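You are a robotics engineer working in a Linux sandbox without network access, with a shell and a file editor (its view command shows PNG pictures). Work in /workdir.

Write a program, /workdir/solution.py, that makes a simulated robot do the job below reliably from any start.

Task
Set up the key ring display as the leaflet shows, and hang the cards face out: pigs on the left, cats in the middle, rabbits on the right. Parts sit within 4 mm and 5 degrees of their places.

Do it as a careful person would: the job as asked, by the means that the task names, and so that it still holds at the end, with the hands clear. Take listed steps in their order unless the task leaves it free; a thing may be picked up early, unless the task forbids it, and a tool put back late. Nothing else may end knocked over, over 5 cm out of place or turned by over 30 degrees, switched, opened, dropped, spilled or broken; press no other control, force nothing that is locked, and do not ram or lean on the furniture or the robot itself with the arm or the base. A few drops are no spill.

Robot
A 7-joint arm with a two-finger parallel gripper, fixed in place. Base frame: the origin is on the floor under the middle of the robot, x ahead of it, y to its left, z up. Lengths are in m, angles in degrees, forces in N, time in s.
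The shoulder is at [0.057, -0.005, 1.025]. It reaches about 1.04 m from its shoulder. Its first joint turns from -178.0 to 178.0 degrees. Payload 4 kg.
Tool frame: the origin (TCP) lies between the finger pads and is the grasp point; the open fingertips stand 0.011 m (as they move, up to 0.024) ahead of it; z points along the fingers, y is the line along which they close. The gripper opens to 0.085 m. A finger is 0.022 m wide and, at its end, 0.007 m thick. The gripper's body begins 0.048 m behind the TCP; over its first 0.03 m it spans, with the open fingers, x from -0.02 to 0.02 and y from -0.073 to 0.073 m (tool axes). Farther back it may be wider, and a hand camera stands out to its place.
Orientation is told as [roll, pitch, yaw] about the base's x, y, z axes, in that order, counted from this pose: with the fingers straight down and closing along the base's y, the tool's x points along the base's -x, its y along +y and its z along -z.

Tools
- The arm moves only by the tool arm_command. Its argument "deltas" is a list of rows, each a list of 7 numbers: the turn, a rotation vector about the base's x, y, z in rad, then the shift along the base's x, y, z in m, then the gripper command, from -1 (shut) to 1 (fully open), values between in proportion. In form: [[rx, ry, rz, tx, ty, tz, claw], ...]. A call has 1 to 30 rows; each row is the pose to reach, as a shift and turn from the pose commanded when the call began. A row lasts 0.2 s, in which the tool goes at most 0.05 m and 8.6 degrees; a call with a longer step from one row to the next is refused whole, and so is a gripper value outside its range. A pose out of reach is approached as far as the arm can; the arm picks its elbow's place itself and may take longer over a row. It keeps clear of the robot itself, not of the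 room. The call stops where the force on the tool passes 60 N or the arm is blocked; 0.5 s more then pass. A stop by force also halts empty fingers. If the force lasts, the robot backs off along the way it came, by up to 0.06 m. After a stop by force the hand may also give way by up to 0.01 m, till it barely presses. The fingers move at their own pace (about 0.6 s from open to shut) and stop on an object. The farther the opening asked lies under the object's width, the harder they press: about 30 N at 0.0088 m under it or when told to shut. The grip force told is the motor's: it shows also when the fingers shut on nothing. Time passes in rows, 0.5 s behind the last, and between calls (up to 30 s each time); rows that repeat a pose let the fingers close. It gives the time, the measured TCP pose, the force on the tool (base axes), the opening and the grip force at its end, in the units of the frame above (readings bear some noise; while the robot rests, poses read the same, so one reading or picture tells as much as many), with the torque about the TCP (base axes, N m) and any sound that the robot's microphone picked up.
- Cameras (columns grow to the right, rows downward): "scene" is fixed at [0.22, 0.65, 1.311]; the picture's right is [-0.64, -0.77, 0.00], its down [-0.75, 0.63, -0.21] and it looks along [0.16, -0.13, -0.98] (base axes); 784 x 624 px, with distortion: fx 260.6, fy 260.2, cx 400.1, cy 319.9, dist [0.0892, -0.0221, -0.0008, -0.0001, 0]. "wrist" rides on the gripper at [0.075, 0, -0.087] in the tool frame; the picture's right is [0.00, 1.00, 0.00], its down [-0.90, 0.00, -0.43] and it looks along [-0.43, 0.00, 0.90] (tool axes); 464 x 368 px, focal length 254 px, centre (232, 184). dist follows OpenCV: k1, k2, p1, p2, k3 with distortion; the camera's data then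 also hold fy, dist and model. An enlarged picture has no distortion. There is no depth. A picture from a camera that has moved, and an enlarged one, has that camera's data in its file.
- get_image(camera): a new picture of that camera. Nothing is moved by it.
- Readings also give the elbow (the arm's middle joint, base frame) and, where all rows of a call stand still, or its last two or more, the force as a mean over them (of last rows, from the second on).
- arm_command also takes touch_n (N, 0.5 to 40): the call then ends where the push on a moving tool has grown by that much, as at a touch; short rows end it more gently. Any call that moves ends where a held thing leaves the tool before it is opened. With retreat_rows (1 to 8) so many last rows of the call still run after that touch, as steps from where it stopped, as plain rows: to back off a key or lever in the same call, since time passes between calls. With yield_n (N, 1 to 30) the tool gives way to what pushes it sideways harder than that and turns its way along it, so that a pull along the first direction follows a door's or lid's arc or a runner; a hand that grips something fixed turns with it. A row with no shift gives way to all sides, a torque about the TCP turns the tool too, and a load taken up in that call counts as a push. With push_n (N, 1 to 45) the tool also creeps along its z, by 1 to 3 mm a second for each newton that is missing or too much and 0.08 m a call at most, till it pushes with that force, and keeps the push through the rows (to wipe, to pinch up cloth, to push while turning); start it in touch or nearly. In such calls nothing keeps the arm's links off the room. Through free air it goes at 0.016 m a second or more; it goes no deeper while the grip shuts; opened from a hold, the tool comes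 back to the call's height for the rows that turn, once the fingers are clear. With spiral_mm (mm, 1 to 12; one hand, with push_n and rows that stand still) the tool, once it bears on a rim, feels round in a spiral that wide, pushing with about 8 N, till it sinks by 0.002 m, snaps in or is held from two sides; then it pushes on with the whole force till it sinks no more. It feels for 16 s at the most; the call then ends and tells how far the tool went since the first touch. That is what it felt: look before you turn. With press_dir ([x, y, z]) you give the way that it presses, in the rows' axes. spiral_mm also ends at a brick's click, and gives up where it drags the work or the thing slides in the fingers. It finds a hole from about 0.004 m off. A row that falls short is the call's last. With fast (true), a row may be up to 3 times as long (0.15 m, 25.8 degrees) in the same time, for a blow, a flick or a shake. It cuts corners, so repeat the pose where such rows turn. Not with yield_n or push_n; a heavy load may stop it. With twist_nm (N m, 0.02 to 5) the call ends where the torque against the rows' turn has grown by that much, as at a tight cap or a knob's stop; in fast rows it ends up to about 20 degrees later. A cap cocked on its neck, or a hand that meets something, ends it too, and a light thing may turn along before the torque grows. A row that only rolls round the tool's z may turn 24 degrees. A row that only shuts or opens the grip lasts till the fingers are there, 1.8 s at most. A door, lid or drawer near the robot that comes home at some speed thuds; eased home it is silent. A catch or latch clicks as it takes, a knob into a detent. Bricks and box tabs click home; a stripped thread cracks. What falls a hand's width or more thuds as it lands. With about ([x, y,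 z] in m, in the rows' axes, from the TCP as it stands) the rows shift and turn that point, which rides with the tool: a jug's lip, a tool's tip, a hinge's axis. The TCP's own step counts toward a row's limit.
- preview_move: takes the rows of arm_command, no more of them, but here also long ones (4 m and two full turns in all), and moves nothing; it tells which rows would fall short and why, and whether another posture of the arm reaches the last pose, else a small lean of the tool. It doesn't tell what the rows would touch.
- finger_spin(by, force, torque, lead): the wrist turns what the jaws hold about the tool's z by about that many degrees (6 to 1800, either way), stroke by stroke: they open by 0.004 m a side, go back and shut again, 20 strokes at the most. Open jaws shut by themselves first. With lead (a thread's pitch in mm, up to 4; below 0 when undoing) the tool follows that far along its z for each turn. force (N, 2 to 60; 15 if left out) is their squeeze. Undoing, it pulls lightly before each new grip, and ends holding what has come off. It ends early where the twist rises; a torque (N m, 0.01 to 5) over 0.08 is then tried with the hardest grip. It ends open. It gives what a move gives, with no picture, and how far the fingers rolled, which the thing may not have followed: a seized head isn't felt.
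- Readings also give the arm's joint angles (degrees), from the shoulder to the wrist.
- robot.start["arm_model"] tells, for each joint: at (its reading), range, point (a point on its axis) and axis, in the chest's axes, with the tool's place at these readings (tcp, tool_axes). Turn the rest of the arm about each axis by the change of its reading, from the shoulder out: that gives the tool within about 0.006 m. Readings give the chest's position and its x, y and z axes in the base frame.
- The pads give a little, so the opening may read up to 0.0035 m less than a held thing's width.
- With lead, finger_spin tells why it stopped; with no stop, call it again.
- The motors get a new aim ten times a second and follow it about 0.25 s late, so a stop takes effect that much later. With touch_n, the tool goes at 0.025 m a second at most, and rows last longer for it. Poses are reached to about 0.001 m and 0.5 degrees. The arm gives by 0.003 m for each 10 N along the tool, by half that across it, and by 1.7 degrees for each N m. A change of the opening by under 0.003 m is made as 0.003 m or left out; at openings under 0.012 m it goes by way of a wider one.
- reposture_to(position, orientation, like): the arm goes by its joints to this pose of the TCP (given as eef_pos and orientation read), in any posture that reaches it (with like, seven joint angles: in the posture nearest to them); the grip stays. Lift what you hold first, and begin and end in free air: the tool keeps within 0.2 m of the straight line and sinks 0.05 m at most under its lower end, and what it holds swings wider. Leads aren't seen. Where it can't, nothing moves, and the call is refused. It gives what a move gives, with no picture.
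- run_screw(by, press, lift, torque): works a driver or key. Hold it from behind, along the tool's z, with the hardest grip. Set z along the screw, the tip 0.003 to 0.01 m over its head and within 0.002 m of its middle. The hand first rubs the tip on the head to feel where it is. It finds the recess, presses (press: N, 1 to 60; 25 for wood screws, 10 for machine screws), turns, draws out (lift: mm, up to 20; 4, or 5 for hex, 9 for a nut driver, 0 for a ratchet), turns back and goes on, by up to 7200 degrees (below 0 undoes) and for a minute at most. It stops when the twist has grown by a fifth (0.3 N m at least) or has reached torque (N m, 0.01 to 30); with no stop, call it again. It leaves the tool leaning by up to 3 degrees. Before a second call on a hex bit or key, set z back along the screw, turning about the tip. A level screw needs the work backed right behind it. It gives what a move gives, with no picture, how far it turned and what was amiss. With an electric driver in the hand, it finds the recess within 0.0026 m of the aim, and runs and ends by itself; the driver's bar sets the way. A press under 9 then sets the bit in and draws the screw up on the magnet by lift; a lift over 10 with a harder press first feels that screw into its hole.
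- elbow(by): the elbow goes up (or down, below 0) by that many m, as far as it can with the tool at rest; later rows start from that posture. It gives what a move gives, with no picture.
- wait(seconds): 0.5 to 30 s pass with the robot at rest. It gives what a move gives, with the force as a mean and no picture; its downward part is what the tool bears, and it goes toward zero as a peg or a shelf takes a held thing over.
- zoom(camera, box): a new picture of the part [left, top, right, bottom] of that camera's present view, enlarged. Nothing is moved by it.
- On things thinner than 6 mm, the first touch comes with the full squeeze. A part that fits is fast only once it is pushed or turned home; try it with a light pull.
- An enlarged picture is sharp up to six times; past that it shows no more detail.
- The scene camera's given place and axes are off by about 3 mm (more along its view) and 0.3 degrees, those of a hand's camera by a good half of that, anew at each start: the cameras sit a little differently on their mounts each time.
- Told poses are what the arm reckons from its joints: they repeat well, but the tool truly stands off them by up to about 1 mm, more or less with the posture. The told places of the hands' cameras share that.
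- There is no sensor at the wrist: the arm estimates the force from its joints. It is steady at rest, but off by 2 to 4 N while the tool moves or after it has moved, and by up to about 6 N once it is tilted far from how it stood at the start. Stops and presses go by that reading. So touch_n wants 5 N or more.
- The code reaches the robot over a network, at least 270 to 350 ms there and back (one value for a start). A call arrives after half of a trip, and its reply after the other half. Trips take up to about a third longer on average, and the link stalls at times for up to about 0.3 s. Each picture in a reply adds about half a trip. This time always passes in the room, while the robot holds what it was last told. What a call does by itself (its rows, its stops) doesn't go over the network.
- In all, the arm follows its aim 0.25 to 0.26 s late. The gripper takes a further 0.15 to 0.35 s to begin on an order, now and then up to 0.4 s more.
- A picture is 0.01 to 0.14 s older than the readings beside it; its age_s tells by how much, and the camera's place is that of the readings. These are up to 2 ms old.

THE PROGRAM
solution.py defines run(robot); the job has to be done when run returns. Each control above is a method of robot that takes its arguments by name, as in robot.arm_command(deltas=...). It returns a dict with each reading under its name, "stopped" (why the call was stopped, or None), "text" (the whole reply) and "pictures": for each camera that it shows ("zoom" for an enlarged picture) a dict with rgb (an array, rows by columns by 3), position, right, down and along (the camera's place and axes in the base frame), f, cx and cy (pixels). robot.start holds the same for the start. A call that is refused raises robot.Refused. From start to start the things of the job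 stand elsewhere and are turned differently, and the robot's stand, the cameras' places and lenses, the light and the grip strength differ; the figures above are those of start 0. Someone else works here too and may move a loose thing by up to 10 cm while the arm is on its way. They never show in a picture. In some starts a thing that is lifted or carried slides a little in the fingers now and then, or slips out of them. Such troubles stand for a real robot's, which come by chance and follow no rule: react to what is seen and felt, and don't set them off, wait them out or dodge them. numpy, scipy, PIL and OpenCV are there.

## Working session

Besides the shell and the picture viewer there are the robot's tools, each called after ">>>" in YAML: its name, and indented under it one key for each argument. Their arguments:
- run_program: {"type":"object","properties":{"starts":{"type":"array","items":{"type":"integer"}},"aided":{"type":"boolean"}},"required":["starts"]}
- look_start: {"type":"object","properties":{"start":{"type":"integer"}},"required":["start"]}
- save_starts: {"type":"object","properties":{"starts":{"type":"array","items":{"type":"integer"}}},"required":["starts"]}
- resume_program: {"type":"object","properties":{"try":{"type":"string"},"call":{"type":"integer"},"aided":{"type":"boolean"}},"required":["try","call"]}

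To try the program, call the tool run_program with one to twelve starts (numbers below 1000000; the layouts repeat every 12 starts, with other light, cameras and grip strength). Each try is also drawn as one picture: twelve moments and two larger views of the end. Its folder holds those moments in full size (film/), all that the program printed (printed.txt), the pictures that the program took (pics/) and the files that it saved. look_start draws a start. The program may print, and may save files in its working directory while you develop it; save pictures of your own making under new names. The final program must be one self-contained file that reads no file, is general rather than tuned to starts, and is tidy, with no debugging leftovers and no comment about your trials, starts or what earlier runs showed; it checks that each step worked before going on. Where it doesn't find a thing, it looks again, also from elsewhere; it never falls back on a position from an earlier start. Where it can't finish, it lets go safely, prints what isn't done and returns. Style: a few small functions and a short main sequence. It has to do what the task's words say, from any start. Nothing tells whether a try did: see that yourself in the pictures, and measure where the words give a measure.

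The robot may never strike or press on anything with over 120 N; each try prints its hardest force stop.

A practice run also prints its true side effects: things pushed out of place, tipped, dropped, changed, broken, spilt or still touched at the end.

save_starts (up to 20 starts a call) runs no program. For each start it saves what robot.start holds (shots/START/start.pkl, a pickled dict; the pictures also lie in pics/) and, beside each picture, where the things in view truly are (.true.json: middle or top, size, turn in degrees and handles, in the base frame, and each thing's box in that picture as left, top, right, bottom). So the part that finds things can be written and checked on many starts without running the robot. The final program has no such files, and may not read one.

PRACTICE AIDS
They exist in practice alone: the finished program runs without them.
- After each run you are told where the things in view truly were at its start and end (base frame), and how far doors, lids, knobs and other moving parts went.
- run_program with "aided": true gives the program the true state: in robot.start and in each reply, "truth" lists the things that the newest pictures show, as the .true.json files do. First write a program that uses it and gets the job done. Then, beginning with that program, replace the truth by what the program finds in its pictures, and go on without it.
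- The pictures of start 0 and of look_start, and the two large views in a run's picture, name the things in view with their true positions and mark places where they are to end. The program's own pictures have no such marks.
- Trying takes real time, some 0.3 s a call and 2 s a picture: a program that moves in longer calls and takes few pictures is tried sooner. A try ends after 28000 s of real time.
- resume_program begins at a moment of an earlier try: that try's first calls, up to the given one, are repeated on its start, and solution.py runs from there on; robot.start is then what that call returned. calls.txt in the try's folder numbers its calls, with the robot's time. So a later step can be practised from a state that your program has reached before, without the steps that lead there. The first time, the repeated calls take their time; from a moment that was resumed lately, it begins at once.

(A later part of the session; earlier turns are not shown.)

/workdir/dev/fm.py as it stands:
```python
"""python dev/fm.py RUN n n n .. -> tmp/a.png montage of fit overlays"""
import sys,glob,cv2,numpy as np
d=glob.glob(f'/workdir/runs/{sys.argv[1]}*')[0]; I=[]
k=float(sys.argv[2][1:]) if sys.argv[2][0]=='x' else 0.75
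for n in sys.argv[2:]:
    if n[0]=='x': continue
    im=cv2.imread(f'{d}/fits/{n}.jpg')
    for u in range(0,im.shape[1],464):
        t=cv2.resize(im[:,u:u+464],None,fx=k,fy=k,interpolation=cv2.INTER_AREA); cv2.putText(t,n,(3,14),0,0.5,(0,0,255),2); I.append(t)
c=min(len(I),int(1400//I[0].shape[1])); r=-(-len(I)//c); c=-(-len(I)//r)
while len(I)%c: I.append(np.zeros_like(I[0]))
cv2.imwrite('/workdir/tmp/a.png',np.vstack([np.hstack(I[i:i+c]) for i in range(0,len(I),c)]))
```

```bash
cd /workdir && cat src/a_geometry.py src/c_motion.py
```

```text
"""Sets up the key ring display from its kit and hangs the cards.

Every part is a small model (edges, colours, boxes, grips). Its pose is found by fitting that model to pictures;
a grip is chosen that suits both where the part lies and where it goes, with a rest in between where none does.
Poses are 4x4 matrices in the base frame. A box is the pose that maps the cube from -1 to 1 onto it.
"""
import copy
import itertools
import warnings
from contextlib import contextmanager, suppress
from dataclasses import dataclass, field, replace
from functools import lru_cache
from operator import itemgetter

import cv2
import numpy as np
from numpy.linalg import inv, norm
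from scipy.spatial.transform import Rotation

MM = 0.001
X, Y, Z = np.eye(3)
EYE = np.eye(4)
rng = np.random.default_rng(0)


class Trouble(Exception):
    """A step did not work; the bench has to be looked over again."""


class Slipped(Trouble):
    """A thing has left the fingers."""


class Hidden(Trouble):
    """Too little of a thing is in sight to tell where it is."""


# ---------------------------------------------------------------- geometry

def unit(v):
    return v / np.maximum(norm(v, axis=-1, keepdims=True), 1e-12)


def pose(rotation=np.eye(3), origin=np.zeros(3)):
    rotation, origin = np.asarray(rotation), np.asarray(origin)
    T = np.zeros(np.broadcast_shapes(rotation.shape[:-2], origin.shape[:-1]) + (4, 4))
    T[..., :3, :3], T[..., :3, 3], T[..., 3, 3] = rotation, origin, 1
    return T


def shift(v):
    return pose(origin=v)


def at(x=0.0, y=0.0, z=0.0):
    """A shift given in mm."""
    return shift(np.stack(np.broadcast_arrays(x, y, z), -1) * MM)


def spin(vectors):
    vectors = np.asarray(vectors, float)
    return Rotation.from_rotvec(vectors.reshape(-1, 3)).as_matrix().reshape(vectors.shape[:-1] + (3, 3))


def turn(axis, degrees):
    return pose(spin(np.radians(degrees)[..., None] * axis))


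def facing(z, x, origin=np.zeros(3)):
    """The pose with this z axis whose x axis is nearest to x."""
    z = unit(np.asarray(z, float))
    y = unit(np.cross(z, x))
    return pose(np.stack([np.cross(y, z), y, z], -1), origin)


def origin(T):
    return T[..., :3, 3]


def apply(T, points):
    return points @ np.swapaxes(T[..., :3, :3], -1, -2) + T[..., None, :3, 3]


def products(*families):
    """All products of one pose from each family."""
    T = EYE[None]
    for family in families:
        T = (T[:, None] @ np.reshape(family, (1, -1, 4, 4))).reshape(-1, 4, 4)
    return T


def nudged(T, step, axes=np.eye(3)):
    """T turned about its own origin by step[:3] and shifted by step[3:], both along the given axes."""
    return pose(spin(step[..., :3] @ axes.T) @ T[..., :3, :3], origin(T) + step[..., 3:] @ axes.T)


def step_between(A, B):
    """The step that nudges A onto B."""
    turned = B[..., :3, :3] @ np.swapaxes(A[..., :3, :3], -1, -2)
    vectors = Rotation.from_matrix(turned.reshape(-1, 3, 3)).as_rotvec().reshape(turned.shape[:-1])
    return np.concatenate([vectors, np.broadcast_to(origin(B) - origin(A), vectors.shape)], -1)


def apart(A, B):
    """Distance (m) and angle (degrees) between poses."""
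    step = step_between(A, B)
    return norm(step[..., 3:], axis=-1), np.degrees(norm(step[..., :3], axis=-1))


def straight(A, B, pace, degrees=5):
    """Poses on the straight way from A to B, at most pace and so many degrees apart."""
    distance, angle = apart(A, B)
    count = int(max(distance / pace, angle / degrees)) + 1
    return nudged(A, step_between(A, B) * np.arange(1, count + 1)[:, None] / count)


def level(T):
    """T with its z axis set upright."""
    return facing(Z, T[:3, 0], origin(T))


def heading(v):
    return np.degrees(np.arctan2(v[..., 1], v[..., 0]))


def box(x, y, z):
    """A box from its ranges in mm; a single number is a size about the middle."""
    ranges = np.array([(-r / 2, r / 2) if np.isscalar(r) else sorted(r) for r in (x, y, z)]) * MM
    return pose(np.diag(np.diff(ranges)[:, 0] / 2), ranges.mean(1))


CORNERS = np.array(list(itertools.product((-1.0, 1.0), repeat=3)))


def gaps(boxes, sizes):
    """Lower bounds of the distances of boxes (3 x 4 x n) from one with these half sizes that stands square at the
    origin, by separating axes; below 0 where they overlap."""
    lengths, middles, sizes = np.sqrt((boxes[:, :3] ** 2).sum(0)), boxes[:, 3:], sizes[:, None, None]
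    axes, next_, last = boxes[:, :3] / lengths, [1, 2, 0], [2, 0, 1]
    shares = np.abs(axes)
    faces = np.abs(middles[:, 0]) - (shares * lengths).sum(1) - sizes[:, 0]
    own = np.abs((middles * axes).sum(0)) - (shares * sizes).sum(0) - lengths
    edges = np.abs(middles[last] * axes[next_] - middles[next_] * axes[last]) - sizes[next_] * shares[last]
    edges -= sizes[last] * shares[next_] + lengths[next_] * shares[:, last] + lengths[last] * shares[:, next_]
    edges = np.where(shares < 0.9998, edges / np.sqrt(1.00001 - axes ** 2), -1)
    return np.max([faces.max(0), own.max(0), edges.max((0, 1))], 0)


def clearance(bodies, obstacles, most=0.03, grace=0.0):
    """For each body (a row of boxes), its distance from the nearest obstacle, up to most. Each obstacle counts as
    farther off by its grace."""
    result = np.full(len(bodies), most)
    boxes = bodies.reshape(-1, 4, 4)[:, :3].transpose(1, 2, 0).astype(np.float32, order="C")
    reach = np.abs(boxes[:, :3]).sum(1) + most
    for obstacle, extra in zip(np.float32(obstacles), np.broadcast_to(grace, len(obstacles))):
        sides, middle, sizes = obstacle[:3, :3], obstacle[:3, 3:], norm(obstacle[:3, :3], axis=0)
        near = np.flatnonzero((np.abs(boxes[:, 3] - middle) < reach + np.abs(sides).sum(1, keepdims=True)).all(0))
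        if len(near):
            local = boxes.take(near, 2)
            local[:, 3] -= middle
            local = ((sides / sizes).T @ local.reshape(3, -1)).reshape(3, 4, -1)
            least = (np.abs(local[:, 3]) - np.abs(local[:, :3]).sum(1) - sizes[:, None]).max(0) + extra
            nearer = np.flatnonzero(least < result[near // bodies.shape[1]])
            if len(nearer):
                found = gaps(local.take(nearer, 2), sizes).astype(float) + extra
                np.minimum.at(result, near[nearer] // bodies.shape[1], found)
    return result


def entering(eye, ways, boxes):
    """After how many times its length each way from the eye first enters a box; inf where it misses all."""
    to_box = inv(boxes)
    start = np.float32(to_box[:, :3] @ np.append(eye, 1))[..., None]
    ways = np.float32(to_box[:, :3, :3]) @ np.float32(ways.T) + np.float32(1e-12)
    first, second = (-1 - start) / ways, (1 - start) / ways
    enter, leave = np.minimum(first, second).max(1), np.maximum(first, second).min(1)
    return np.where((enter > 0) & (enter < leave), enter, np.inf).min(0, initial=np.inf)


def hidden(eye, points, boxes):
    """Which points have a box between them and the eye."""
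    return entering(eye, points - eye, boxes) < 1 - 1.5 * MM / norm(points - eye, axis=1)


# ---------------------------------------------------------------- moving the arm

FLIP = np.diag([-1.0, 1, -1])
BERTH = 25 * MM


def between(first, last, degrees=3):
    """Postures along the straight way in joint space."""
    return np.linspace(first, last, int(np.abs(last - first).max() / degrees) + 2)


def swings_wide(first, last):
    """Whether the tool strays too far from the straight line for one reposture."""
    way = origin(links(between(first, last))[2])
    aside = norm(way - np.linspace(way[0], way[-1], len(way)), axis=1).max()
    return aside > 0.12 or way[:, 2].min() < min(way[0, 2], way[-1, 2]) - 0.03


def straying(points, ends, rein, brink):
    """The ways to these points from where a carried thing should be: within rein of the line between two ends, and
    not much nearer to the bench's front edge than they are, or than the brink (a frame whose y points away from it)."""
    line = ends[1] - ends[0]
    off = points - ends[0] - np.clip((points - ends[0]) @ line / (line @ line + 1e-9), 0, 1)[:, None] * line
    over = (np.append(ends, [origin(brink)], 0) @ brink[:3, 1]).min() - max(rein - 0.06, 0) / 4 - points @ brink[:3, 1]
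    return unit(off) * np.clip(norm(off, axis=1, keepdims=True) - rein, 0, 0.15) - np.clip(over, 0, 0.15)[:, None] * brink[:3, 1]


def reined(joints, *bounds):
    """Postures like these in which the TCP does not stray."""
    for _ in range(4):
        points = origin(links(joints[:, None] + np.eye(8, 7, -1))[2])
        joints = joints - (straying(points[:, 0], *bounds)[:, None] @ np.linalg.pinv(points[:, 1:] - points[:, :1], 0.02))[:, 0]
    return joints


class Arm:
    """The robot with its last readings, the opening asked of its fingers, and what it holds at which pose in the tool."""

    def __init__(self, robot):
        self.robot, self.asked, self.gripped, self.held, self.hold, self.brink = robot, OPEN, 0, None, EYE, EYE
        self.note(robot.start)

    def take(self, thing):
        self.held, self.hold = thing, inv(self.tool) @ thing.pose

    def boxes(self):
        """The hand and what it holds, in the tool frame."""
        return np.concatenate([hand_boxes(self.width), self.hold @ self.held.kind.shape.boxes if self.held else NO_BOXES])

    def screens(self):
        """What of the hand and its load hides things from its camera, in the tool frame."""
        return np.concatenate([hand_screens(self.width), self.hold @ self.held.kind.shape.screens if self.held else NO_BOXES])

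    def locate(self, tool):
        self.tool = tool
        if self.held:
            self.held.pose = tool @ self.hold

    def note(self, reply):
        rotation = Rotation.from_euler("xyz", reply["orientation"], degrees=True).as_matrix()
        self.locate(pose(rotation @ FLIP, reply["eef_pos"]))
        self.joints, self.width, self.reply = np.array(reply["joint angles"]), reply["width"], reply
        if self.held and self.width < self.gripped - 3.5 * MM:
            self.held.lost, self.held = True, None
            raise Slipped("a thing slipped out of the fingers")
        return reply["stopped"]

    def rows(self, steps, openings=None, **options):
        openings = np.full(len(steps), self.asked) if openings is None else openings
        self.asked, claws = openings[-1], np.clip(2 * np.array(openings) / OPEN - 1, -1, 1)
        return self.note(self.robot.arm_command(deltas=np.column_stack([steps, claws]).tolist(), **options))

    def fingers(self, opening):
        self.rows(np.zeros((4, 6)), [opening] * 4)

    def follow(self, poses, **options):
        """Go through these poses, one a row. Gives the reason if the move was stopped."""
        last = self.tool
        for first in range(0, len(poses), 30):
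            part = poses[first:first + 30]
            stopped, last = self.rows(step_between(last, part), **options), part[-1]
            if stopped:
                return stopped

    def line(self, goal, pace=0.025, **options):
        return self.follow(straight(self.tool, goal, pace), **options)

    def go(self, goal, pace=0.025):
        """Go straight through free air, and make sure of having arrived."""
        for _ in range(2):
            if self.line(goal, pace):
                raise Trouble("the arm met something")
            distance, angle = apart(self.tool, goal)
            if distance < 1.5 * MM and angle < 1:
                return
        if distance > 3 * MM or angle > 2:
            raise Trouble("the arm fell short of a pose")

    def feel(self, goal, way, pace, force=6):
        """Come to the goal along a direction, unless something is in the way: a touch that is felt twice in the
        same spot. Gives whether the way was free."""
        left = np.inf
        for _ in range(5):
            before, left = left, (origin(goal) - origin(self.tool)) @ way
            if before - left < MM or before < np.inf and left < 3 * MM:
                break
            if not self.follow(straight(shift(-left * way) @ goal, goal, pace), touch_n=force):
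                return True
            pace = min(pace, 2 * MM)
        return False

    def bodies(self, joints):
        return np.concatenate([links(joints)[2][:, None] @ self.boxes(), arm_boxes(joints)], 1)

    def stops(self, goal, obstacles, rein):
        """Free postures round the way to a goal, those with the least detour first."""
        ends = np.array([self.joints, goal])
        stops = ends[0] + np.clip(rng.uniform(-0.3, 1.3, (300, 1)), 0, 1) * (goal - ends[0])
        stops += rng.normal(size=(300, 7)) * rng.uniform(3, 35, (300, 1)) * [0.5, 0.7, 0.5, 0.7, 0.7, 0.7, 0.7]
        stops = reined(stops, origin(links(ends)[2]), 0.6 * rein, self.brink)
        stops = stops[(np.abs(stops) < JOINT_LIMITS).all(1) & (stops[:, 3] > 10)]
        stops = stops[clearance(self.bodies(stops), obstacles) > BERTH]
        detour = sum(norm(stops - end, axis=1) + 400 * apart(links(stops)[2], links(end)[2])[0] for end in ends)
        return stops[np.argsort(detour)]

    def route(self, goal, obstacles, rein):
        """Postures from here to the goal with free straight ways between them, or None. The ways keep a berth from
        each obstacle as wide as their ends do, keep the TCP from straying, and shun the posture
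        with both shoulder and wrist stretched straight."""
        ends = np.array([self.joints, goal])
        bodies, bent = self.bodies(ends), min(np.hypot(ends[:, 1], ends[:, 5]).min(), 25) - 3
        grace, line = [BERTH - clearance(bodies, [obstacle], BERTH).min() for obstacle in obstacles], origin(links(ends)[2])

        def free(joints):
            return (np.hypot(joints[:, 1], joints[:, 5]).min() > bent
                    and np.abs(straying(origin(links(joints[::2])[2]), line, rein, self.brink)).max() < MM
                    and clearance(self.bodies(joints), obstacles, BERTH, grace).min() > BERTH - 3 * MM)

        def joined(ways, stop):
            """The first of these ways, or one that ends near the stop, led on to the stop; None if none is free."""
            near = sorted(ways[1:], key=lambda way: norm(way[-1] - stop) + 15 * len(way))
            return next((way + [stop] for way in ways[:1] + near[:2] if free(between(way[-1], stop))), None)

        leaving, arriving = [[self.joints]], [[goal]]
        if clearance(bodies[1:], obstacles)[0] < 5 * MM:
            return None
        if joined(leaving, goal):
            return [goal]
        for _ in range(3):
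            for stop in self.stops(goal, obstacles, rein)[::2]:
                out, back = joined(leaving, stop), joined(arriving, stop)
                if out and back:
                    return out[1:] + back[-2::-1]
                leaving, arriving = leaving + [out] * bool(out), arriving + [back] * bool(back)

    def reposture(self, joints, splits=3):
        """Go by the joints, in halves where the way is too curved for one go."""
        if not (splits and swings_wide(self.joints, joints)):
            tool = links(joints)[2]
            with warnings.catch_warnings():
                warnings.simplefilter("ignore")
                angles = Rotation.from_matrix(tool[:3, :3] @ FLIP).as_euler("xyz", degrees=True)
            try:
                if self.note(self.robot.reposture_to(position=origin(tool).tolist(), orientation=angles.tolist(),
                                                     like=joints.tolist())):
                    raise Trouble("the arm met something on its way")
                return True
            except self.robot.Refused:
                splits = min(splits, 2)
        return splits and self.reposture((self.joints + joints) / 2, splits - 1) and self.reposture(joints, splits - 1)

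    def clear_of(self, tool, obstacles):
        """A pose with room all round, as near to this one as a straight way out leads."""
        ways = unit(np.array([Z, -tool[:3, 2], Z - tool[:3, 2], *(rng.normal(size=(30, 3)) + Z - tool[:3, 2])]))
        lengths = np.arange(13) * 0.01
        tools = (shift(ways[:, None] * lengths[:, None]) @ tool).reshape(-1, 1, 4, 4)
        room = clearance(tools @ self.boxes(), obstacles, 1.5 * BERTH).reshape(len(ways), -1)
        if room[0, 0] > BERTH:
            return tool
        worth = room - 0.1 * lengths - 0.004 * np.minimum(efforts(tools)[1].min(1), 99).reshape(room.shape)
        worth[np.minimum.accumulate(room, 1) < room[0, 0] - MM] = -np.inf
        return tool if worth.max() < worth[0, 0] + 3 * MM else tools[worth.argmax(), 0]

    def leave(self, obstacles):
        if (outside := self.clear_of(self.tool, obstacles)) is not self.tool:
            self.line(outside, 0.012)

    def reach(self, goal, obstacles, then=(), like=None):
        """Go round the obstacles to a pose, in a posture from which straight moves reach the poses in then, and
        like the one given. What the hand holds is carried near the straight line. Gives whether there is a way."""
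        self.leave(obstacles)
        reins = [(0.09, 2), (0.18, 2), (0.3, 3)] * bool(self.held) + [(2.0, 5)]
        for entry, (rein, count) in itertools.product((self.clear_of(goal, obstacles), goal), reins):
            (joints,), (cost,) = efforts(np.array([[entry, goal, *then]]), obstacles)
            cost += swing(joints, self.joints if like is None else like)
            for best in np.argsort(cost)[:min(count, np.isfinite(cost).sum())]:
                stops = self.route(reaching(entry, joints[best]), np.concatenate([obstacles, STAND]), rein)
                if stops and all(self.reposture(stop) for stop in stops):
                    if entry is not goal:
                        self.go(goal, 0.012)
                    return True
        return False

    def travel(self, goal, obstacles, then=(), like=None):
        if not self.reach(goal, obstacles, then, like):
            raise Trouble("the arm found no way")
```

```bash
cd /workdir && cat dev/lib.py dev/sub.py && cat src/e_kit.py
```

```text
import sys,glob,json,pickle,time
sys.path.insert(0,'/workdir/dev')
for f in sorted(glob.glob('/workdir/src/*.py')): exec(compile(open(f).read(),f,'exec'))
np.set_printoptions(linewidth=200,suppress=True,precision=2)
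def fileview(f,white=np.float32([-0.02,-0.01,4.9]),corr=EYE):
    j=json.load(open(f[:-4]+'.json')); return picview(dict(j,rgb=cv2.imread(f)[...,::-1]),white,corr)
def picview(j,white=np.float32([-0.02,-0.01,4.9]),corr=EYE):
    C=facing(j['along'],j['right'],j['position'])@corr
    v=View(j['rgb'],C,j['f'],np.array([j['cx'],j['cy']])-0.5,white); v.raw=j['rgb']; return v
def draw(v,items,k=1,screens=NO_BOXES):
    im=cv2.resize(np.ascontiguousarray(np.uint8(getattr(v,'raw',v.rgb))[...,::-1]),None,fx=k,fy=k,interpolation=cv2.INTER_CUBIC)
    for s,T in items:
        m=apply(T,s.edges[:,0]); e=s.edges[:,1]@T[:3,:3].T; e=unit(e)*np.minimum(norm(e,axis=1),0.008)[:,None]
        ok=showing(s,apply(inv(T),v.eye[None]))[0]&~hidden(v.eye,m,np.concatenate([screens,T@s.screens]))
        for a,b in zip((v.pixels(m-e/4)[ok]+0.5)*k-0.5,(v.pixels(m+e/4)[ok]+0.5)*k-0.5):
            if abs(a).max()<5000: cv2.line(im,tuple(np.int32(a*16)),tuple(np.int32(b*16)),(255,0,0) if 'blue' not in s.name else (0,0,255),1,cv2.LINE_AA,4)
    return im
def rect(v,T,xr,yr,n=460):
    """plane z=0 of T, mm ranges, with ticks"""
    s=max(xr[1]-xr[0],yr[1]-yr[0])/n
    x,y=np.meshgrid(xr[0]+s*np.arange(n),yr[1]-s*np.arange(n))
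    p=v.pixels(apply(T,np.stack([x,y,0*x],-1).reshape(-1,3)*MM)).reshape(n,n,2)
    im=cv2.remap(np.ascontiguousarray(v.raw[...,::-1]),np.float32(p),None,cv2.INTER_CUBIC)
    g=[t for t in (2,5,10,20,50) if t/s>=36][0]
    for t in np.arange(-400,400,g):
        u=int(round((t-xr[0])/s)); w=int(round((yr[1]-t)/s))
        if 0<=u<n: im[::3,u]=(255,0,0); cv2.putText(im,str(t),(u+1,10),0,0.35,(255,255,0),1)
        if 0<=w<n: im[w,::3]=(255,0,0); cv2.putText(im,str(t),(1,w-1),0,0.35,(255,255,0),1)
    return im
def mont(I,cols,out='/workdir/tmp/a.png'):
    h=max(i.shape[0] for i in I); w=max(i.shape[1] for i in I)
    I=[cv2.copyMakeBorder(i,0,h-i.shape[0]+2,0,w-i.shape[1]+2,0) for i in I]
    while len(I)%cols: I.append(np.zeros_like(I[0]))
    cv2.imwrite(out,np.vstack([np.hstack(I[i:i+cols]) for i in range(0,len(I),cols)]))
from data import load,stitch
def toolof(r): return pose(Rotation.from_euler("xyz", r["orientation"], degrees=True).as_matrix()@FLIP,r['eef_pos'])
def pads_(width,a=1.5,b=6.6,c=3.3):
    s=Shape('pads',1.5); w=width/2/MM; tip=fingertip(width)/MM-c
    for g in (-1,1):
        s.line([(11,g*(w+a),tip-32),(11,g*(w+a),tip-2)],X).line([(11,g*w,tip),(11,g*(w+b-0.5),tip)],X,weight=3).line([(11,g*(w+b),tip-2),(11,g*(w+b),tip-32)],X)
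        s.face(np.array([11,g*(w+4),tip-16])*MM,Y*2*MM,Z*15*MM,'grey')
    return s
def calib(o,**k):
    tl=[t for ts,r in o['survey'] for t in ts[::2]]; white=np.float32(np.median(np.concatenate([tones(t['rgb'])[::4,::4].reshape(-1,3) for t in tl]),0)+WHITE_FROM_BENCH)
    ts,r=o['fing'][0]; T=toolof(r); V=[picview(t,white) for t in ts]; s=pads_(r['width'],**k); sp=leeway(0.01,0.01,3,3)
    P=climb(s,np.array([T]*3),V,sp); P=P[0][P[1].argmax()]; P=refine(s,P,T,V,sp)
    return white,shift(-origin(inv(T)@P)@LENS[:3,:3])
LOGS=[]
LENS = facing([-0.43, 0, 0.903], Y, [0.075, 0, -0.087])
def FITLOG(kind,start,best,views,shares,ok,axes): LOGS.append((kind and kind.shape.name,shares,ok))
NAMED={q.shape.name:q for q in [LEAFLET,PLINTH,HEADER,*CARDS,FINIAL,PANEL,POST,PEG,*PACKING]}
def benchof(k):
    th,F=pickle.load(open(f'/workdir/tmp/bench{k}.pkl','rb')); B=Bench(F); B.things=[Thing(NAMED[n],P) for n,P in th]; return B
def LOG(*a): LOGS.append(a)
def stitched(tiles,white,corr):
    im=np.float32(tiles[0]['rgb']); W=np.zeros((608,928,3),np.float32); N=np.zeros((608,928,1),np.float32)
    ramp=np.minimum(np.minimum(np.arange(368)+1,368-np.arange(368)),120)[:,None,None]
    for t in tiles:
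        u=int(round(464-t['cx'])); v=int(round(368-t['cy'])); W[v:v+368,u:u+464]+=t['rgb']*ramp; N[v:v+368,u:u+464]+=ramp
    return picview(dict(tiles[0],rgb=W/N),white,corr)
def survey_views(o):
    white,corr=calib(o); V=[]
    for tiles,r in o['survey']:
        v=stitched(tiles,white,corr); v.screen(toolof(r)@hand_boxes(0.085)[:7]); V.append(v)
    return V
def plan_view(B,extra=[]):
    im=np.full((230,400,3),255,np.uint8)
    def px(p): q=apply(inv(B.frame),p)[:,:2]/MM; return np.int32(np.stack([q[:,0]*0.38+200,140-q[:,1]*0.38],1))
    col={'pink':(180,120,255),'yellow':(0,200,255),'blue':(255,120,0),'green':(0,160,0),'white':(0,0,0),'red wood':(40,70,160)}
    for b,c in [(B.frame@BOARD,(200,200,200))]+[(b,col.get(t.kind.colour,(120,170,190))) for t in B.things for b in t.boxes]+extra:
        cv2.polylines(im,[cv2.convexHull(px(apply(b,CORNERS)))],True,c,1)
    P=B.one(PLINTH).pose; cv2.line(im,*px(apply(P,np.array([[-.08,-.052,0],[.08,-.052,0]]))).tolist(),(0,0,255),2)
    return im
class FakeArm(Arm):
    def __init__(self): pass
def state(run,call):
    st=pickle.load(open(glob.glob(f'/workdir/runs/{run}*/state/{call}.pkl')[0],'rb')); arm=FakeArm()
    e=Lookout.__new__(Lookout); e.arm,e.surveys=arm,1; e.camera=HandCamera.__new__(HandCamera); vars(e.camera).update(st['cam'],arm=arm)
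    e.bench=b=Bench(st['frame']); b.things=[Thing(NAMED[n],*P) for n,*P in st['things']]; b.placed={STEPS[s]:b.things[t] for s,t in st['placed'].items()}
    arm.asked,arm.hold,arm.held=st['asked'],st['hold'],None if st['held'] is None else b.things[st['held']]
    arm.joints,arm.tool,arm.width=st['joints'],st['tool'],st['armwidth']; arm.brink=b.frame@at(y=-110); h=Handler(e); h.width=st['width']; return h
def fitdata(run,n):
    name,start,best,axes,vs=pickle.load(open(sorted(glob.glob(f'/workdir/runs/{run}*/fits/{n}.pkl'))[0],'rb')); V=[]
    for png,C,f,c,w,scr in vs:
        v=View(cv2.imdecode(png,1),C,f,c,w); v.raw=cv2.imdecode(png,1); v.screen(scr); v.scr=scr; V.append(v)
    return NAMED[name],start,best,axes,V
def bf(B,T): L=inv(B.frame)@T; return '%s x%s z%s'%((origin(L)/MM).round(1),L[:3,0],L[:3,2])
def same_cam(v,ref,xr,yr):
    """v resampled into ref's intrinsics (same camera pose assumed), cropped"""
    x,y=np.meshgrid(np.arange(*xr),np.arange(*yr)); p=(np.stack([x,y],-1)-ref.centre)/ref.f*v.f+v.centre
    return cv2.remap(np.ascontiguousarray(v.raw[...,::-1]),np.float32(p),None,cv2.INTER_CUBIC)
def toolat(run,call):
    import re
    for l in open(glob.glob(f'/workdir/runs/{run}*/moves.txt')[0]):
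        if l.split()[0]==str(call):
            a=[np.array(x.split(),float) for x in re.findall(r'\[([^\]]*)\]',l.split(' q ')[0])]
            return toolof(dict(eef_pos=a[-2]*MM,orientation=a[-1]))
def wides(run,h,first,last):
    """the wide views taken between these calls"""
    import os
    d=sorted(glob.glob(f'/workdir/runs/{run}*'))[0]; zs=[int(l.split()[0]) for l in open(d+'/calls.txt') if 'zoom' in l]
    fs=sorted(glob.glob(d+'/pics/*zoom.json'),key=lambda f:int(os.path.basename(f).split('_')[0])); F=dict(zip(zs[-len(fs):],fs)); V=[]
    for c in F:
        if first<=c<=last and c-1 not in F and all(c+k in F for k in range(4)):
            P=[dict(json.load(open(F[c+k])),rgb=cv2.imread(F[c+k][:-5]+'.png')[...,::-1]) for k in range(4)]
            if len({p['f'] for p in P})==1:
                it=iter(P); h.camera.zoom=lambda *a: next(it); p=h.camera.wide_picture(); v=h.camera.view(p,h.arm.screens()); v.raw=np.uint8(p['rgb']); V.append(v)
    return V
def sub(f,a,b,n=1):
    f='/workdir/'+f if '/' in f else __import__('glob').glob(f'/workdir/src/{f[0]}_*.py')[0]
    s=open(f).read(); assert a in s,(f,a); open(f,'w').write(s.replace(a,b,n))
def cut(f,a,b,new):
    f='/workdir/'+f if '/' in f else __import__('glob').glob(f'/workdir/src/{f[0]}_*.py')[0]
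    s=open(f).read(); i=s.index(a); j=s.index(b,i) if b else len(s); open(f,'w').write(s[:i]+new+s[j:])
# ---------------------------------------------------------------- the kit
# Each part has the axes it will have in the display: x to the right, y to the back, z up.

FRONT = turn(X, 90)
HALF_TURNS = np.array([EYE, turn(X, 180), turn(Y, 180), turn(Z, 180)])
SPINS = turn(Z, np.arange(0.0, 360, 15))
COLUMNS = (-62, 0, 62)


@dataclass(eq=False)
class Kind:
    """A kind of thing: its shape and colour, how many there are, how it can lie, and which turns leave it the same."""
    shape: Shape
    colour: str
    count: int
    lies: list
    alike: np.ndarray = field(default_factory=lambda: EYE[None])
    same: np.ndarray = field(default_factory=lambda: EYE[None])
    least: tuple = (0.45, 0.45, 0.01)


@dataclass(eq=False)
class Thing:
    """A thing at a pose. It is doubtful till its marks have shown which way round it is."""
    kind: Kind
    pose: np.ndarray
    doubtful: bool = False
    lost: bool = False

    @property
    def boxes(self):
        return self.pose @ self.kind.shape.boxes

    @property
    def corners(self):
        return apply(self.boxes, CORNERS).reshape(-1, 3)

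    @property
    def screens(self):
        return self.pose @ self.kind.shape.screens


def plinth():
    shape = Shape("plinth", 12).block(box(280, 114.6, 30), "red wood")
    for x in (-110, 110):
        shape.mark(at(x, 12.5, 15), 30.9, 30.9, weight=4)
    return shape.mark(at(y=-57.5) @ FRONT, 152, 20, "grey")


def post_top():
    shape = Shape("post", 9).line([(14.9, 7.9, 111), (6.2, 7.9, 111), (6.2, -7.9, 111), (14.9, -7.9, 111)], Z, weight=3)
    return shape.mark(at(-4.5, 0, 111), 8.7, 8.7, round=True, weight=3)


def post():
    shape = post_top().block(box(29.8, 29.8, (-109, 111)), "red wood", 2).solid(box(26, 26, (-111, -109)))
    shape.line([(14.9, 7.9, 111), (14.9, 7.9, -87), (14.9, -7.9, -87), (14.9, -7.9, 111)], X)
    return shape.line([(14.9, 7.9, -87), (14.9, -7.9, -87)], X, weight=5)


def with_holes(shape):
    for x in COLUMNS:
        shape.mark(at(x, -7.5, 28) @ FRONT, 8.7, 8.9, "dark", round=True, weight=3)
    return shape


def panel():
    return with_holes(Shape("panel", 10).block(box(206, 15, 84), "pale wood", 3))


def header():
    return Shape("header", 9).block(box(206, 15, 52), "green", 3)


def finial():
    egg = [(10.6 * np.sin(a), -14.2 * np.cos(a)) for a in np.radians(np.arange(20, 181, 16))]
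    shape = Shape("finial", 3).turned([(0, -21), (4, -21), (4, -13)], "").bare(box(50, 50, 50))
    shape.turned(egg, "white", rounded=True).screened(box(12, 12, 16))
    return shape.solid(box(19, 19, (-13, 14)), box(7.6, 7.6, (-21, -13)), screen=False)


def peg():
    profile = [(0, -25), (2.7, -25), (3.94, -23), (3.94, 23), (2.7, 25), (0, 25)]
    return Shape("peg", 4).turned(profile, "dark wood").bare(box(9, 9, (24, 26))).solid(box(7.6, 7.6, 50), screen=False).screened(box(5, 5, 48))


def card(colour):
    shape = Shape(colour + " card", 4).block(box(46, 2.3, 76), colour).solid(box(20, (-13, -1), (-22, -2)))
    shape.mark(at(0, -1.15, -4.5) @ FRONT, 41, 41, "grey").bare(box(26, 9, (-25, 2)))
    for side in (FRONT, inv(FRONT)):
        shape.mark(at(z=26.3) @ side @ at(z=1.15), 12, 12, "-" + colour, round=True, weight=3)
    return shape


def holder(name, size, places, opening, round=False):
    """A block of the kit, with its origin under its middle and slots or holes in its top."""
    shape = Shape(name, 11).block(box(*size[:2], (0, size[2])), "pale wood")
    for x, y in places:
        shape.mark(at(x, y, size[2]), *opening, round=round)
    return Kind(shape, "pale wood", 1, [EYE], least=(0.4, 0.05, 0.05))


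def leaflet():
    sheet = Shape("leaflet", 20).block(box(420, (0, 3), (0, 297)), "white")
    return joined((sheet, turn(X, -30))).solid(box(420, (60, 150), (0, 90)), screen=False)


FLAT = [turn(X, 90), turn(X, -90)]
PLINTH = Kind(plinth(), "red wood", 1, [EYE], HALF_TURNS[::3], least=(0.55, 0.3, 0.01))
POST = Kind(post(), "red wood", 2, [turn(Y, -90), EYE], products(HALF_TURNS[:2], SPINS[::6]), least=(0.55, 0.15, 0.01))
PANEL = Kind(panel(), "pale wood", 2, [EYE, turn(Y, 90), *FLAT], HALF_TURNS, least=(0.45, 0.1, 0.01))
HEADER = Kind(header(), "green", 1, [EYE, turn(Y, 90), *FLAT], HALF_TURNS, least=(0.35, 0.5, 0.01))
FINIAL = Kind(finial(), "white", 2, [EYE, turn(X, 84)], same=SPINS)
PEG = Kind(peg(), "dark wood", 6, [FRONT], same=products(HALF_TURNS[:2], SPINS), least=(0.5, 0.15, 0.01))
CARDS = [Kind(card(colour), colour, 2, FLAT * 2 + list(turn(X, np.array([30.0, 60, 120, -30, -60, -120]))), HALF_TURNS)
         for colour in ("pink", "yellow", "blue")]

RACK_SLOTS = [(0, y) for y in (-55, 0, 55)]
CARD_SLOTS = list(itertools.product((-80, 0, 80), (-35, 35)))
PEG_HOLES = list(itertools.product((-82.5, -27.5, 27.5, 82.5), (-27.5, 27.5)))
RACK = holder("rack", (230, 150, 20), RACK_SLOTS, (209, 18))
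CARD_BLOCK = holder("card block", (230, 110, 18), CARD_SLOTS, (48, 3.4))
PEG_BLOCK = holder("peg block", (210, 100, 20), PEG_HOLES, (9, 9), round=True)
LEAFLET = Kind(leaflet(), "white", 1, [EYE], least=(0.4, 0.35, 0.01))

# The side of a part whose marks tell which way round it is, and their outlines.
MARKS = {POST: (Z, post_top()), PANEL: (-Y, with_holes(Shape("panel", 10))), HEADER: (-Y, None)}
KINDS = [RACK, CARD_BLOCK, PEG_BLOCK, LEAFLET, PLINTH, HEADER, *CARDS, FINIAL, PANEL, POST, PEG]

# How the kit is packed on its board, and where in each holder the parts stand.
PACKING = {RACK: at(-295.6, 73.5), CARD_BLOCK: at(295, 75.7), PEG_BLOCK: at(290.3, -89)}
AHEAD = at(290, 490, 750) @ turn(Z, -45)    # about where the bench is, seen from the robot
WALLS = np.array([box((-900, -540), 2000, (0, 1500)), box(2000, (330, 700), (0, 1500)), box((680, 900), 2000, (0, 1500))])
BOARD, TABLE = box(880, 330, (-9, 0)), box(1400, (-230, 700), (-300, -9))
IN_RACK = products(at(*np.transpose(RACK_SLOTS), 6), HALF_TURNS[::3])
ON_END = products(at(*np.transpose(RACK_SLOTS), 6), at(x=55, z=103) @ turn(Y, 90), HALF_TURNS)
SLOTS = {PANEL: (RACK, np.concatenate([IN_RACK @ at(z=42), ON_END]), 14), HEADER: (RACK, IN_RACK @ at(z=26), 14),
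         PEG: (PEG_BLOCK, at(*np.transpose(PEG_HOLES), 31), 14), FINIAL: (PEG_BLOCK, at(*np.transpose(PEG_HOLES), 31), 10),
         **{kind: (CARD_BLOCK, products(at(*np.transpose(CARD_SLOTS), 43), HALF_TURNS[::3]), 13) for kind in CARDS}}
LAID_OUT = {**PACKING, POST: at(-290, np.array([-62, -127]), 15) @ turn(Y, -90),
            LEAFLET: products(at(x=np.arange(-400, 401, 20)), at(y=np.arange(190, 331, 14), z=-9), turn(Z, np.arange(-15.0, 16, 5)))}
```

```bash
cd /workdir && cat src/d_shapes.py | sed -n 1,107p | grep -n "def joined" -A16; cat dev/hooks.py | head -120; grep -n "fit#1[2-4][0-9]\|TROUBLE" runs/073_start49/log.txt | cut -c1-200 | head -50
```

```text
94:def joined(*pieces):
95-    """One shape out of (shape, pose) pairs."""
96-    whole = Shape(pieces[0][0].name, 0)
97-    for shape, T in pieces:
98-        for name in ("edges", "spots"):
99-            rows = getattr(shape, name) @ T[:3, :3].T
100-            rows[:, 0] += origin(T)
101-            setattr(whole, name, np.concatenate([getattr(whole, name), rows]))
102-        whole.rounded, whole.colours = np.append(whole.rounded, shape.rounded), np.append(whole.colours, shape.colours)
103-        whole.boxes = np.concatenate([whole.boxes, T @ shape.boxes])
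104-        whole.screens = np.concatenate([whole.screens, T @ shape.screens])
105-    return whole
106-
107-

# ======== dev hooks
import re, os, pickle, time, traceback, sys
np.set_printoptions(linewidth=250, suppress=True, precision=2)
NAMED = {q.shape.name: q for q in KINDS}
class DEV: calls = 0; t0 = time.time(); depth = 0; nfit = 0; hands = None; log = None; troubles = 0; t = 0
CH = np.random.default_rng(int(re.sub(r'\D', '', os.path.basename(os.getcwd())) or 0)); PLAN = {k: CH.integers(n) for k, n in dict(post=4, anel=3, ader=2, nial=2, peg=5, card=6).items()}
class Halt(BaseException): pass
def LOG(*a): print('%d %.0fs ' % (DEV.calls, time.time() - DEV.t0) + re.sub(r'\.(?=[ \]])', '', re.sub(r'(?<=[ \[]) +| +(?=\])', '', ' '.join(map(str, a)))).replace('-0 ', '0 ').replace('-0]', '0]'), file=DEV.log, flush=True)
def bf(T):
    L = inv(DEV.hands.bench.frame) @ T if DEV.hands else T
    return '%s x%s z%s' % ((origin(L) / MM).round().astype(int), L[:3, 0].round(1), L[:3, 2].round(1))
def overlay(v, s, T):
    im = np.ascontiguousarray(np.uint8(np.clip(v.rgb, 0, 255))[..., ::-1])
    m = apply(T, s.edges[:, 0]); e = s.edges[:, 1] @ T[:3, :3].T; e = unit(e) * np.minimum(norm(e, axis=1), 0.006)[:, None]
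    ok = showing(s, apply(inv(T), v.eye[None]))[0] & v.sees(s, T, s.edges[:, 0])
    for a, b in zip(v.pixels(m - e / 4)[ok], v.pixels(m + e / 4)[ok]):
        if abs(a).max() < 5000: cv2.line(im, tuple(np.int32(a * 16)), tuple(np.int32(b * 16)), (255, 0, 0) if 'blue' not in s.name else (0, 0, 255), 1, cv2.LINE_AA, 4)
    return im
WORDS = {'pink card': 'pig', 'yellow card': 'cat', 'blue card': 'rabbit', 'peg': 'wooden peg', 'panel': 'peg panel', 'post': 'post', 'plinth': 'plinth', 'header': 'header', 'finial': 'finial'}
def err(kind, T, axes):
    c = [np.array(t['centre']) for t in getattr(DEV, 'truth', None) or [] if WORDS.get(kind.shape.name, '?') in t['name'] and 'centre' in t]
    mid = origin(T @ (at(z=-3.4) if kind is FINIAL else at(y=-6.3) if kind in CARDS else EYE))
    return 'ERR %s' % ((min((mid - q for q in c), key=norm) @ DEV.hands.bench.frame[:3, :3]) / MM).round(1) if c else ''
def FITLOG(kind, start, best, views, shares, ok, axes):
    if kind is None: return LOG(start)
    if views and views[0].size[0] > 500: return
    DEV.nfit += 1; d = (step_between(start, best).reshape(2, 3) @ axes)
    LOG('fit#%d' % DEV.nfit, kind.shape.name, shares[:2], np.degrees(d[0]).round(1), (d[1] / MM).round(1), err(kind, best, axes))
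    if views and views[0].size[0] < 500:
        cv2.imwrite('fits/%d.jpg' % DEV.nfit, np.hstack([overlay(v, kind.shape, best) for v in views]))
        pickle.dump((kind.shape.name, start, best, axes, [(cv2.imencode('.png', v.raw)[1], v.camera, v.f, v.centre, v.white, v.scr) for v in views]), open('fits/%d.pkl' % DEV.nfit, 'wb'))
_vi, _vs = View.__init__, View.screen
def vi(self, rgb, camera, f, centre, white, hand=NO_BOXES): self.scr = NO_BOXES; self.hand = hand; _vi(self, rgb, camera, f, centre, white, hand); self.raw, self.white = np.uint8(rgb), white
def vs(self, boxes, afresh=True): self.scr = np.concatenate([self.hand, boxes]) if afresh else np.concatenate([self.scr, boxes]); _vs(self, boxes, afresh)
View.__init__, View.screen = vi, vs
class Proxy:
    def __init__(self, robot): self.r, self.start, self.Refused = robot, robot.start, robot.Refused
    def __getattr__(self, name):
        def call(**k):
            arm = DEV.hands and DEV.hands.arm
            if CFG.get('chaos') and arm and arm.held and getattr(DEV, 'fuse', None) is not None and name in ('reposture_to', 'arm_command'):
                DEV.fuse -= 1 if name == 'reposture_to' else 0.3
                if DEV.fuse < 0 or DEV.place:
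                    DEV.fuse = None
                    if name == 'reposture_to':
                        with suppress(Trouble): arm.reposture(arm.joints + CH.uniform(0.15, 0.9) * (np.array(k['like']) - arm.joints))
                    if arm.held:
                        LOG('CHAOS drop', brief(arm.held)); asked = arm.asked; arm.fingers(min(arm.width + 0.012, OPEN)); arm.fingers(asked)
                    raise Slipped('chaos')
            DEV.calls += 1
            try: r = getattr(self.r, name)(**k)
            except self.Refused as e: DEV.calls -= 1; LOG('REFUSED', name, str(e)[:150]); raise
            if r.get('stopped') or ('touch_n' in k and norm(r['force'])>4.5) or 'thud' in r['text']:
                LOG(name, len(k.get('deltas', [])), 'F', np.round(r['force'], 1), 'w%.1f' % (r['width'] / MM), 'STOP ' + str(r['stopped'])[8:44] if r.get('stopped') else '', 'THUD' * ('thud' in r['text']))
            if name not in ('zoom', 'get_image'):
                print(DEV.calls, name[:3], len(k.get('deltas', [])), 'dt%.1f' % (r['t'] - DEV.t), (np.array(k['deltas'][-1][3:6]) / MM).round(1) if 'deltas' in k else '', (np.array(r['eef_pos']) / MM).round(1), np.round(r['orientation'], 1), 'q', np.round(r['joint angles']).astype(int), 'F', np.round(r['force'], 1), 'w%.1f' % (r['width'] / MM), r['stopped'] or '', file=DEV.log2, flush=True)
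                if CFG.get('film', 0) and DEV.calls >= CFG['film']: self.r.get_image(camera='wrist')
            DEV.t = r.get('t', DEV.t); DEV.truth = r.get('truth')
            if DEV.calls >= CFG.get('until', 1e9): raise Halt('until')
            if time.time() - DEV.t0 > CFG.get('limit', 3000): raise Halt('time')
            return r
        return call
def pegs():
    if not getattr(DEV, 'truth', None): return
    T = DEV.hands.arm.robot.r.get_image(camera='scene')['truth']; DEV.calls += 1
    P = [t for t in T if 'plinth' in t['name']][0]; R = turn(Z, P['yaw'])[:3, :3]
    rows = sorted(((t['centre'][2] > 0.9, ((np.array(t['centre']) - P['centre']) @ R / MM).round(1), t.get('tilt')) for t in T if 'wooden peg' in t['name'] and t['centre'][2] > 0.82), key=lambda r: (r[0], r[1][0]))
    LOG('PEGS', *['%s %s' % (r[1][1:], r[2]) for r in rows])
def save(tag):
    h = DEV.hands; b = h.bench; ix = b.things.index
    st = dict(things=[(t.kind.shape.name, t.pose, t.doubtful) for t in b.things], placed={STEPS.index(s): ix(t) for s, t in b.placed.items() if t in b.things}, frame=b.frame,
              cam={k: v for k, v in vars(h.camera).items() if k != 'arm'}, held=ix(h.arm.held) if h.arm.held else None, hold=h.arm.hold, asked=h.arm.asked, width=h.width, tag=tag,
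              joints=h.arm.joints, tool=h.arm.tool, armwidth=h.arm.width)
    pickle.dump(st, open('state/%d.pkl' % DEV.calls, 'wb'))
def restore(st, arm):
    e = Lookout.__new__(Lookout); e.arm, e.surveys = arm, 1; e.camera = HandCamera.__new__(HandCamera); vars(e.camera).update(st['cam'], arm=arm)
    e.bench = b = Bench(st['frame']); b.things = [Thing(NAMED[n], *P) for n, *P in st['things']]; b.placed = {STEPS[s]: b.things[t] for s, t in st['placed'].items()}
    arm.brink = b.frame @ at(y=-110); arm.gripped = arm.width; arm.asked, arm.hold, arm.held = st['asked'], st['hold'], None if st['held'] is None else b.things[st['held']]
    return e
def brief(a):
    if isinstance(a, Thing): return a.kind.shape.name + bf(a.pose)
    if isinstance(a, Place): return ('step%d ' % STEPS.index(a.drawn or a) if (a.drawn or a) in STEPS else 'slot ' if a.mouths else 'rest ') + a.kind.shape.name + (bf(a.pose) if a not in STEPS else '')
    if isinstance(a, Grip): return 'grip%.0f@%s z%s x%s' % (a.width / MM, (origin(a.pose @ shift(Z * fingertip(a.width))) / MM).round().astype(int), a.pose[:3, 2].round(1), a.pose[:3, 0].round(1))
    if isinstance(a, np.ndarray) and a.shape == (3,): return str((a / MM).round(1))
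    return ''
def traced(owner, name, saves=False, result=False):
    f = getattr(owner, name) if owner else globals()[name]
    def g(*a, **k):
        if name == 'carry_out' and STEPS.index(a[1]) > 8: pegs()
        if saves: save(name)
        if name == 'carry_out' and STEPS.index(a[1]) > CFG.get('last', 99): raise Halt('last step')
        if not result: LOG(name, *map(brief, a))
        DEV.depth += 1
        if name in ('insert', 'grasp'): DEV.place = a[1] if name == 'insert' else None
        try: r = f(*a, **k)
        finally: DEV.depth -= 1
        if name == 'grasp' and r and CFG.get('chaos') and a[2].width < 0.08:
            key = a[1].kind.shape.name[-4:]; DEV.fuse = None
            if key in PLAN:
                PLAN[key] -= 1
                if PLAN[key] < 0: DEV.fuse = CH.uniform(0.1, 1.6); PLAN[key] = CH.integers(2, 9) if key in ('card', 'peg') else 99
        if result: LOG(name, a[2] / MM if name == 'insert' else '', '->', r, 'w%.1f g%.0f' % (DEV.hands.arm.width / MM, DEV.hands.arm.reply['gripper_force']) if name == 'grasp' else '')
        return r
    setattr(owner, name, g) if owner else globals().update({name: g})
for n in ('carry_out', 'put', 'pick'): traced(Handler, n, True)
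_wd = Handler.withdraw
def wd(self, kind, *first):
    if self.arm.held and getattr(DEV, 'place', None): LOG('release left %.1f' % (self.short_of(DEV.place) / MM))
    _wd(self, kind, *first)
Handler.withdraw = wd
for n in ('park', 'free', 'reseat', 'set_down', 'shove', 'scoop'): traced(Handler, n)
for n in ('grasp', 'insert'): traced(Handler, n, result=True)
for n in ('inspect', 'read', 'rummage', 'recall'): traced(Lookout, n)
_ex = Lookout.examine
def ex(self, thing):
    was = brief(thing); r = _ex(self, thing); LOG('examine', was, '->', brief(thing) if r else 'GONE', err(thing.kind, thing.pose, None)); return r
Lookout.examine = ex
traced(None, 'set_plinth', True); traced(None, 'drag')
_lo, _hi, _li, _bo, _run = Lookout.look_over, Handler.__init__, Lookout.__init__, back_off, run
176:231 411s fit#120 panel [0.85 0.79] [-0.1 -0.1 0.1] [0.4 -0.6 -0.5] ERR [0.6 0.6 0]
177:233 413s fit#121 panel [0.85 0.69] [0 0 0] [0 0.1 -0.2] ERR [0.6 0.7 -0.2]
179:238 418s fit#122 panel [0.91 0.66] [0 0.1 0] [-0.1 0 0.3] ERR [1.1 0.9 -0.3]
181:241 423s fit#123 panel [0.94 0.78] [0 0 0] [0.1 0 -0.4] ERR [0.7 0 -0.5]
182:242 424s fit#124 plinth [0.88 1] [-0.1 0.1 0] [-0.1 -0.6 0] ERR [1.6 0.1 -0.5]
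183:246 429s fit#125 post [0.75 0.5] [-0.1 -0.1 -0.6] [-0.3 0.1 -0.1] ERR [0.8 -0.2 -0.7]
184:246 429s fit#126 post [0.76 0.5] [-0.1 -0.1 -0.6] [-0.3 0.1 -0.1] ERR [0.8 -0.2 -0.7]
185:246 429s fit#127 post [0.77 0.5] [0.6 0.3 -1.7] [1.3 -0.2 -0.2] ERR [1.6 -0.1 -1.1]
186:246 429s fit#128 post [0.77 0.5] [-1 0.9 -0.4] [-0.1 -3.2 0] ERR [1.5 0 -1.4]
187:252 435s fit#129 panel [0.79 0.7] [0 -0.2 0.1] [-0.4 0.1 1.4] ERR [-0.9 0.7 2.8]
188:252 435s fit#130 panel [0.8 0.7] [0 -0.2 0.1] [-0.4 0.1 1.4] ERR [-0.9 0.7 2.7]
190:256 442s fit#131 panel [0.57 0.78] [0 -0.2 0.2] [-0.2 0.1 0.8] ERR [-5 -0.1 4.1]
191:256 442s fit#132 panel [0.55 0.78] [0 -0.1 0.2] [-0.2 0.1 0.8] ERR [-5 -0.2 4.1]
192:256 443s fit#133 panel [0.83 0.69] [0 -5.5 0.2] [0 0.1 1.1] ERR [-7.3 -0.2 0.8]
193:256 443s fit#134 panel [0.86 0.77] [1.1 -13 -1.1] [12 -0.5 6.8] ERR [-19.2 -0.6 -2.2]
195:258 447s fit#135 plinth [0.9 0.9] [-0.1 -0.1 0.2] [0.3 0 -0.2] ERR [1.8 0.6 -0.8]
196:262 451s fit#136 post [0.75 0.25] [0 -0.1 -0.6] [0.1 0 -0.1] ERR [1 -0.1 -0.9]
197:262 452s fit#137 post [0.75 0.25] [0 -0.1 -0.6] [0.1 0 -0.1] ERR [1 -0.1 -0.9]
198:262 452s fit#138 post [0.76 0.25] [-0.6 -0.1 -1.2] [0.2 1.9 -0.2] ERR [1.6 0.1 -1.3]
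199:262 452s fit#139 post [0.76 0.25] [2 -1.4 -0.8] [2.1 -3.9 -0.4] ERR [1.8 0.1 -1.1]
200:268 457s fit#140 panel [0.78 0.71] [0 0 0.1] [-0.3 0 0.6] ERR [-19.7 -0.7 0.7]
201:268 457s fit#141 panel [0.78 0.71] [0 0 0.1] [-0.3 0 0.6] ERR [-19.7 -0.7 0.6]
207:275 469s fit#142 panel [0.58 0.57] [0 0.1 0] [0.5 -0.1 -0.3] ERR [-25.9 -0.8 4.6]
208:275 469s fit#143 panel [0.62 0.64] [-0.1 -0.3 0.2] [-1 0.1 0.6] ERR [-25 -0.6 3.2]
209:275 469s fit#144 panel [0.65 0.68] [-0.1 -2.2 0.2] [3.7 0.2 3.4] ERR [-29.4 -0.5 2.5]
210:275 469s fit#145 panel [0.69 0.81] [3.5 -8.3 -0.9] [27.8 -2.7 25] ERR [-52.2 -3.2 -7.9]
212:277 472s fit#146 plinth [0.75 1] [0 -0.1 0] [-0.1 -0.2 -0.1] ERR [1.7 0.3 -0.9]
213:277 472s fit#147 plinth [0.75 1] [0 0 0] [-0.1 -0.2 -0.1] ERR [1.7 0.3 -0.8]
214:281 477s fit#148 post [0.85 0.49] [-0.1 0 -0.6] [0 0.1 0.3] ERR [1 -0.4 -0.6]
215:288 485s fit#149 panel [0.51 0.57] [0 -0.2 0.2] [0 0.2 0.1] ERR [-24.9 0.1 3.4]
249:338 557s TROUBLE Trouble('the panel did not go in') ['carry_out', 'fetch', 'bring', 'put']
367:485 863s TROUBLE Trouble('the panel has been moved') ['carry_out', 'fetch', 'bring', 'read', 'sight']
443:577 1039s TROUBLE Slipped('a thing slipped out of the fingers') ['carry_out', 'fetch', 'bring', 'put', 'travel', 'reach', '<genexpr>', 'reposture', 'note']
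493:670 1232s TROUBLE Trouble('a panel is not to be seen') ['carry_out', 'fetch']
```

```bash
cd /workdir && export OMP_NUM_THREADS=1 OPENBLAS_NUM_THREADS=1 && python dev/fm.py 073_start49 x0.9 123 129 131 134 140 149 && sed -n 120,160p dev/hooks.py
```

```text
_lo, _hi, _li, _bo, _run = Lookout.look_over, Handler.__init__, Lookout.__init__, back_off, run
def lo(self):
    if CFG.pop('skip', 0): return
    len(self.bench.placed) > 8 and pegs(); LOG('look_over'); _lo(self); save('looked'); LOG('missing', [k.shape.name for k in self.bench.missing()], 'undone', [STEPS.index(s) for s in undone(self.bench)])
def hi(self, *a):
    _hi(self, *a); DEV.hands = self
    if 'state' in CFG: self.width = CFG['st']['width']
def li(self, arm):
    if 'state' in CFG: CFG['st'] = pickle.load(open(CFG['state'], 'rb')); vars(self).update(vars(restore(CFG['st'], arm)))
    else: _li(self, arm)
def back_off(*a):
    LOG('TROUBLE', repr(sys.exc_info()[1]), [f.name for f in traceback.extract_tb(sys.exc_info()[2]) if f.name != 'g'][1:]); DEV.troubles += 1; save('trouble')
    n = len(DEV.hands.bench.placed); DEV.same = getattr(DEV, 'same', 0) + 1 if n == getattr(DEV, 'n', -1) else 1; DEV.n = n
    if DEV.troubles > CFG.get('troubles', 99) or DEV.same > CFG.get('same', 5): raise Halt('troubles')
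    _bo(*a)
Lookout.look_over, Handler.__init__, Lookout.__init__ = lo, hi, li
def run(robot):
    DEV.log, DEV.log2 = open('log.txt', 'w'), open('moves.txt', 'w'); os.makedirs('fits', exist_ok=True); os.makedirs('state', exist_ok=True); DEV.t0 = time.time(); DEV.calls = CFG.get('call', 0)
    import cProfile; prof = cProfile.Profile(time.process_time)
    if CFG.get('prof') and os.getcwd().endswith(str(CFG['prof'])): prof.enable()
    try: _run(Proxy(robot))
    except Halt as e: print('halt', e)
    except Exception: LOG(traceback.format_exc()); print(traceback.format_exc()[-300:])
    prof.disable(); CFG.get('prof') and prof.dump_stats('prof')
    LOG('END t', DEV.t); print('calls', DEV.calls, 'real', round(time.time() - DEV.t0), 'cpu', round(time.process_time()), 'troubles', DEV.troubles)
```

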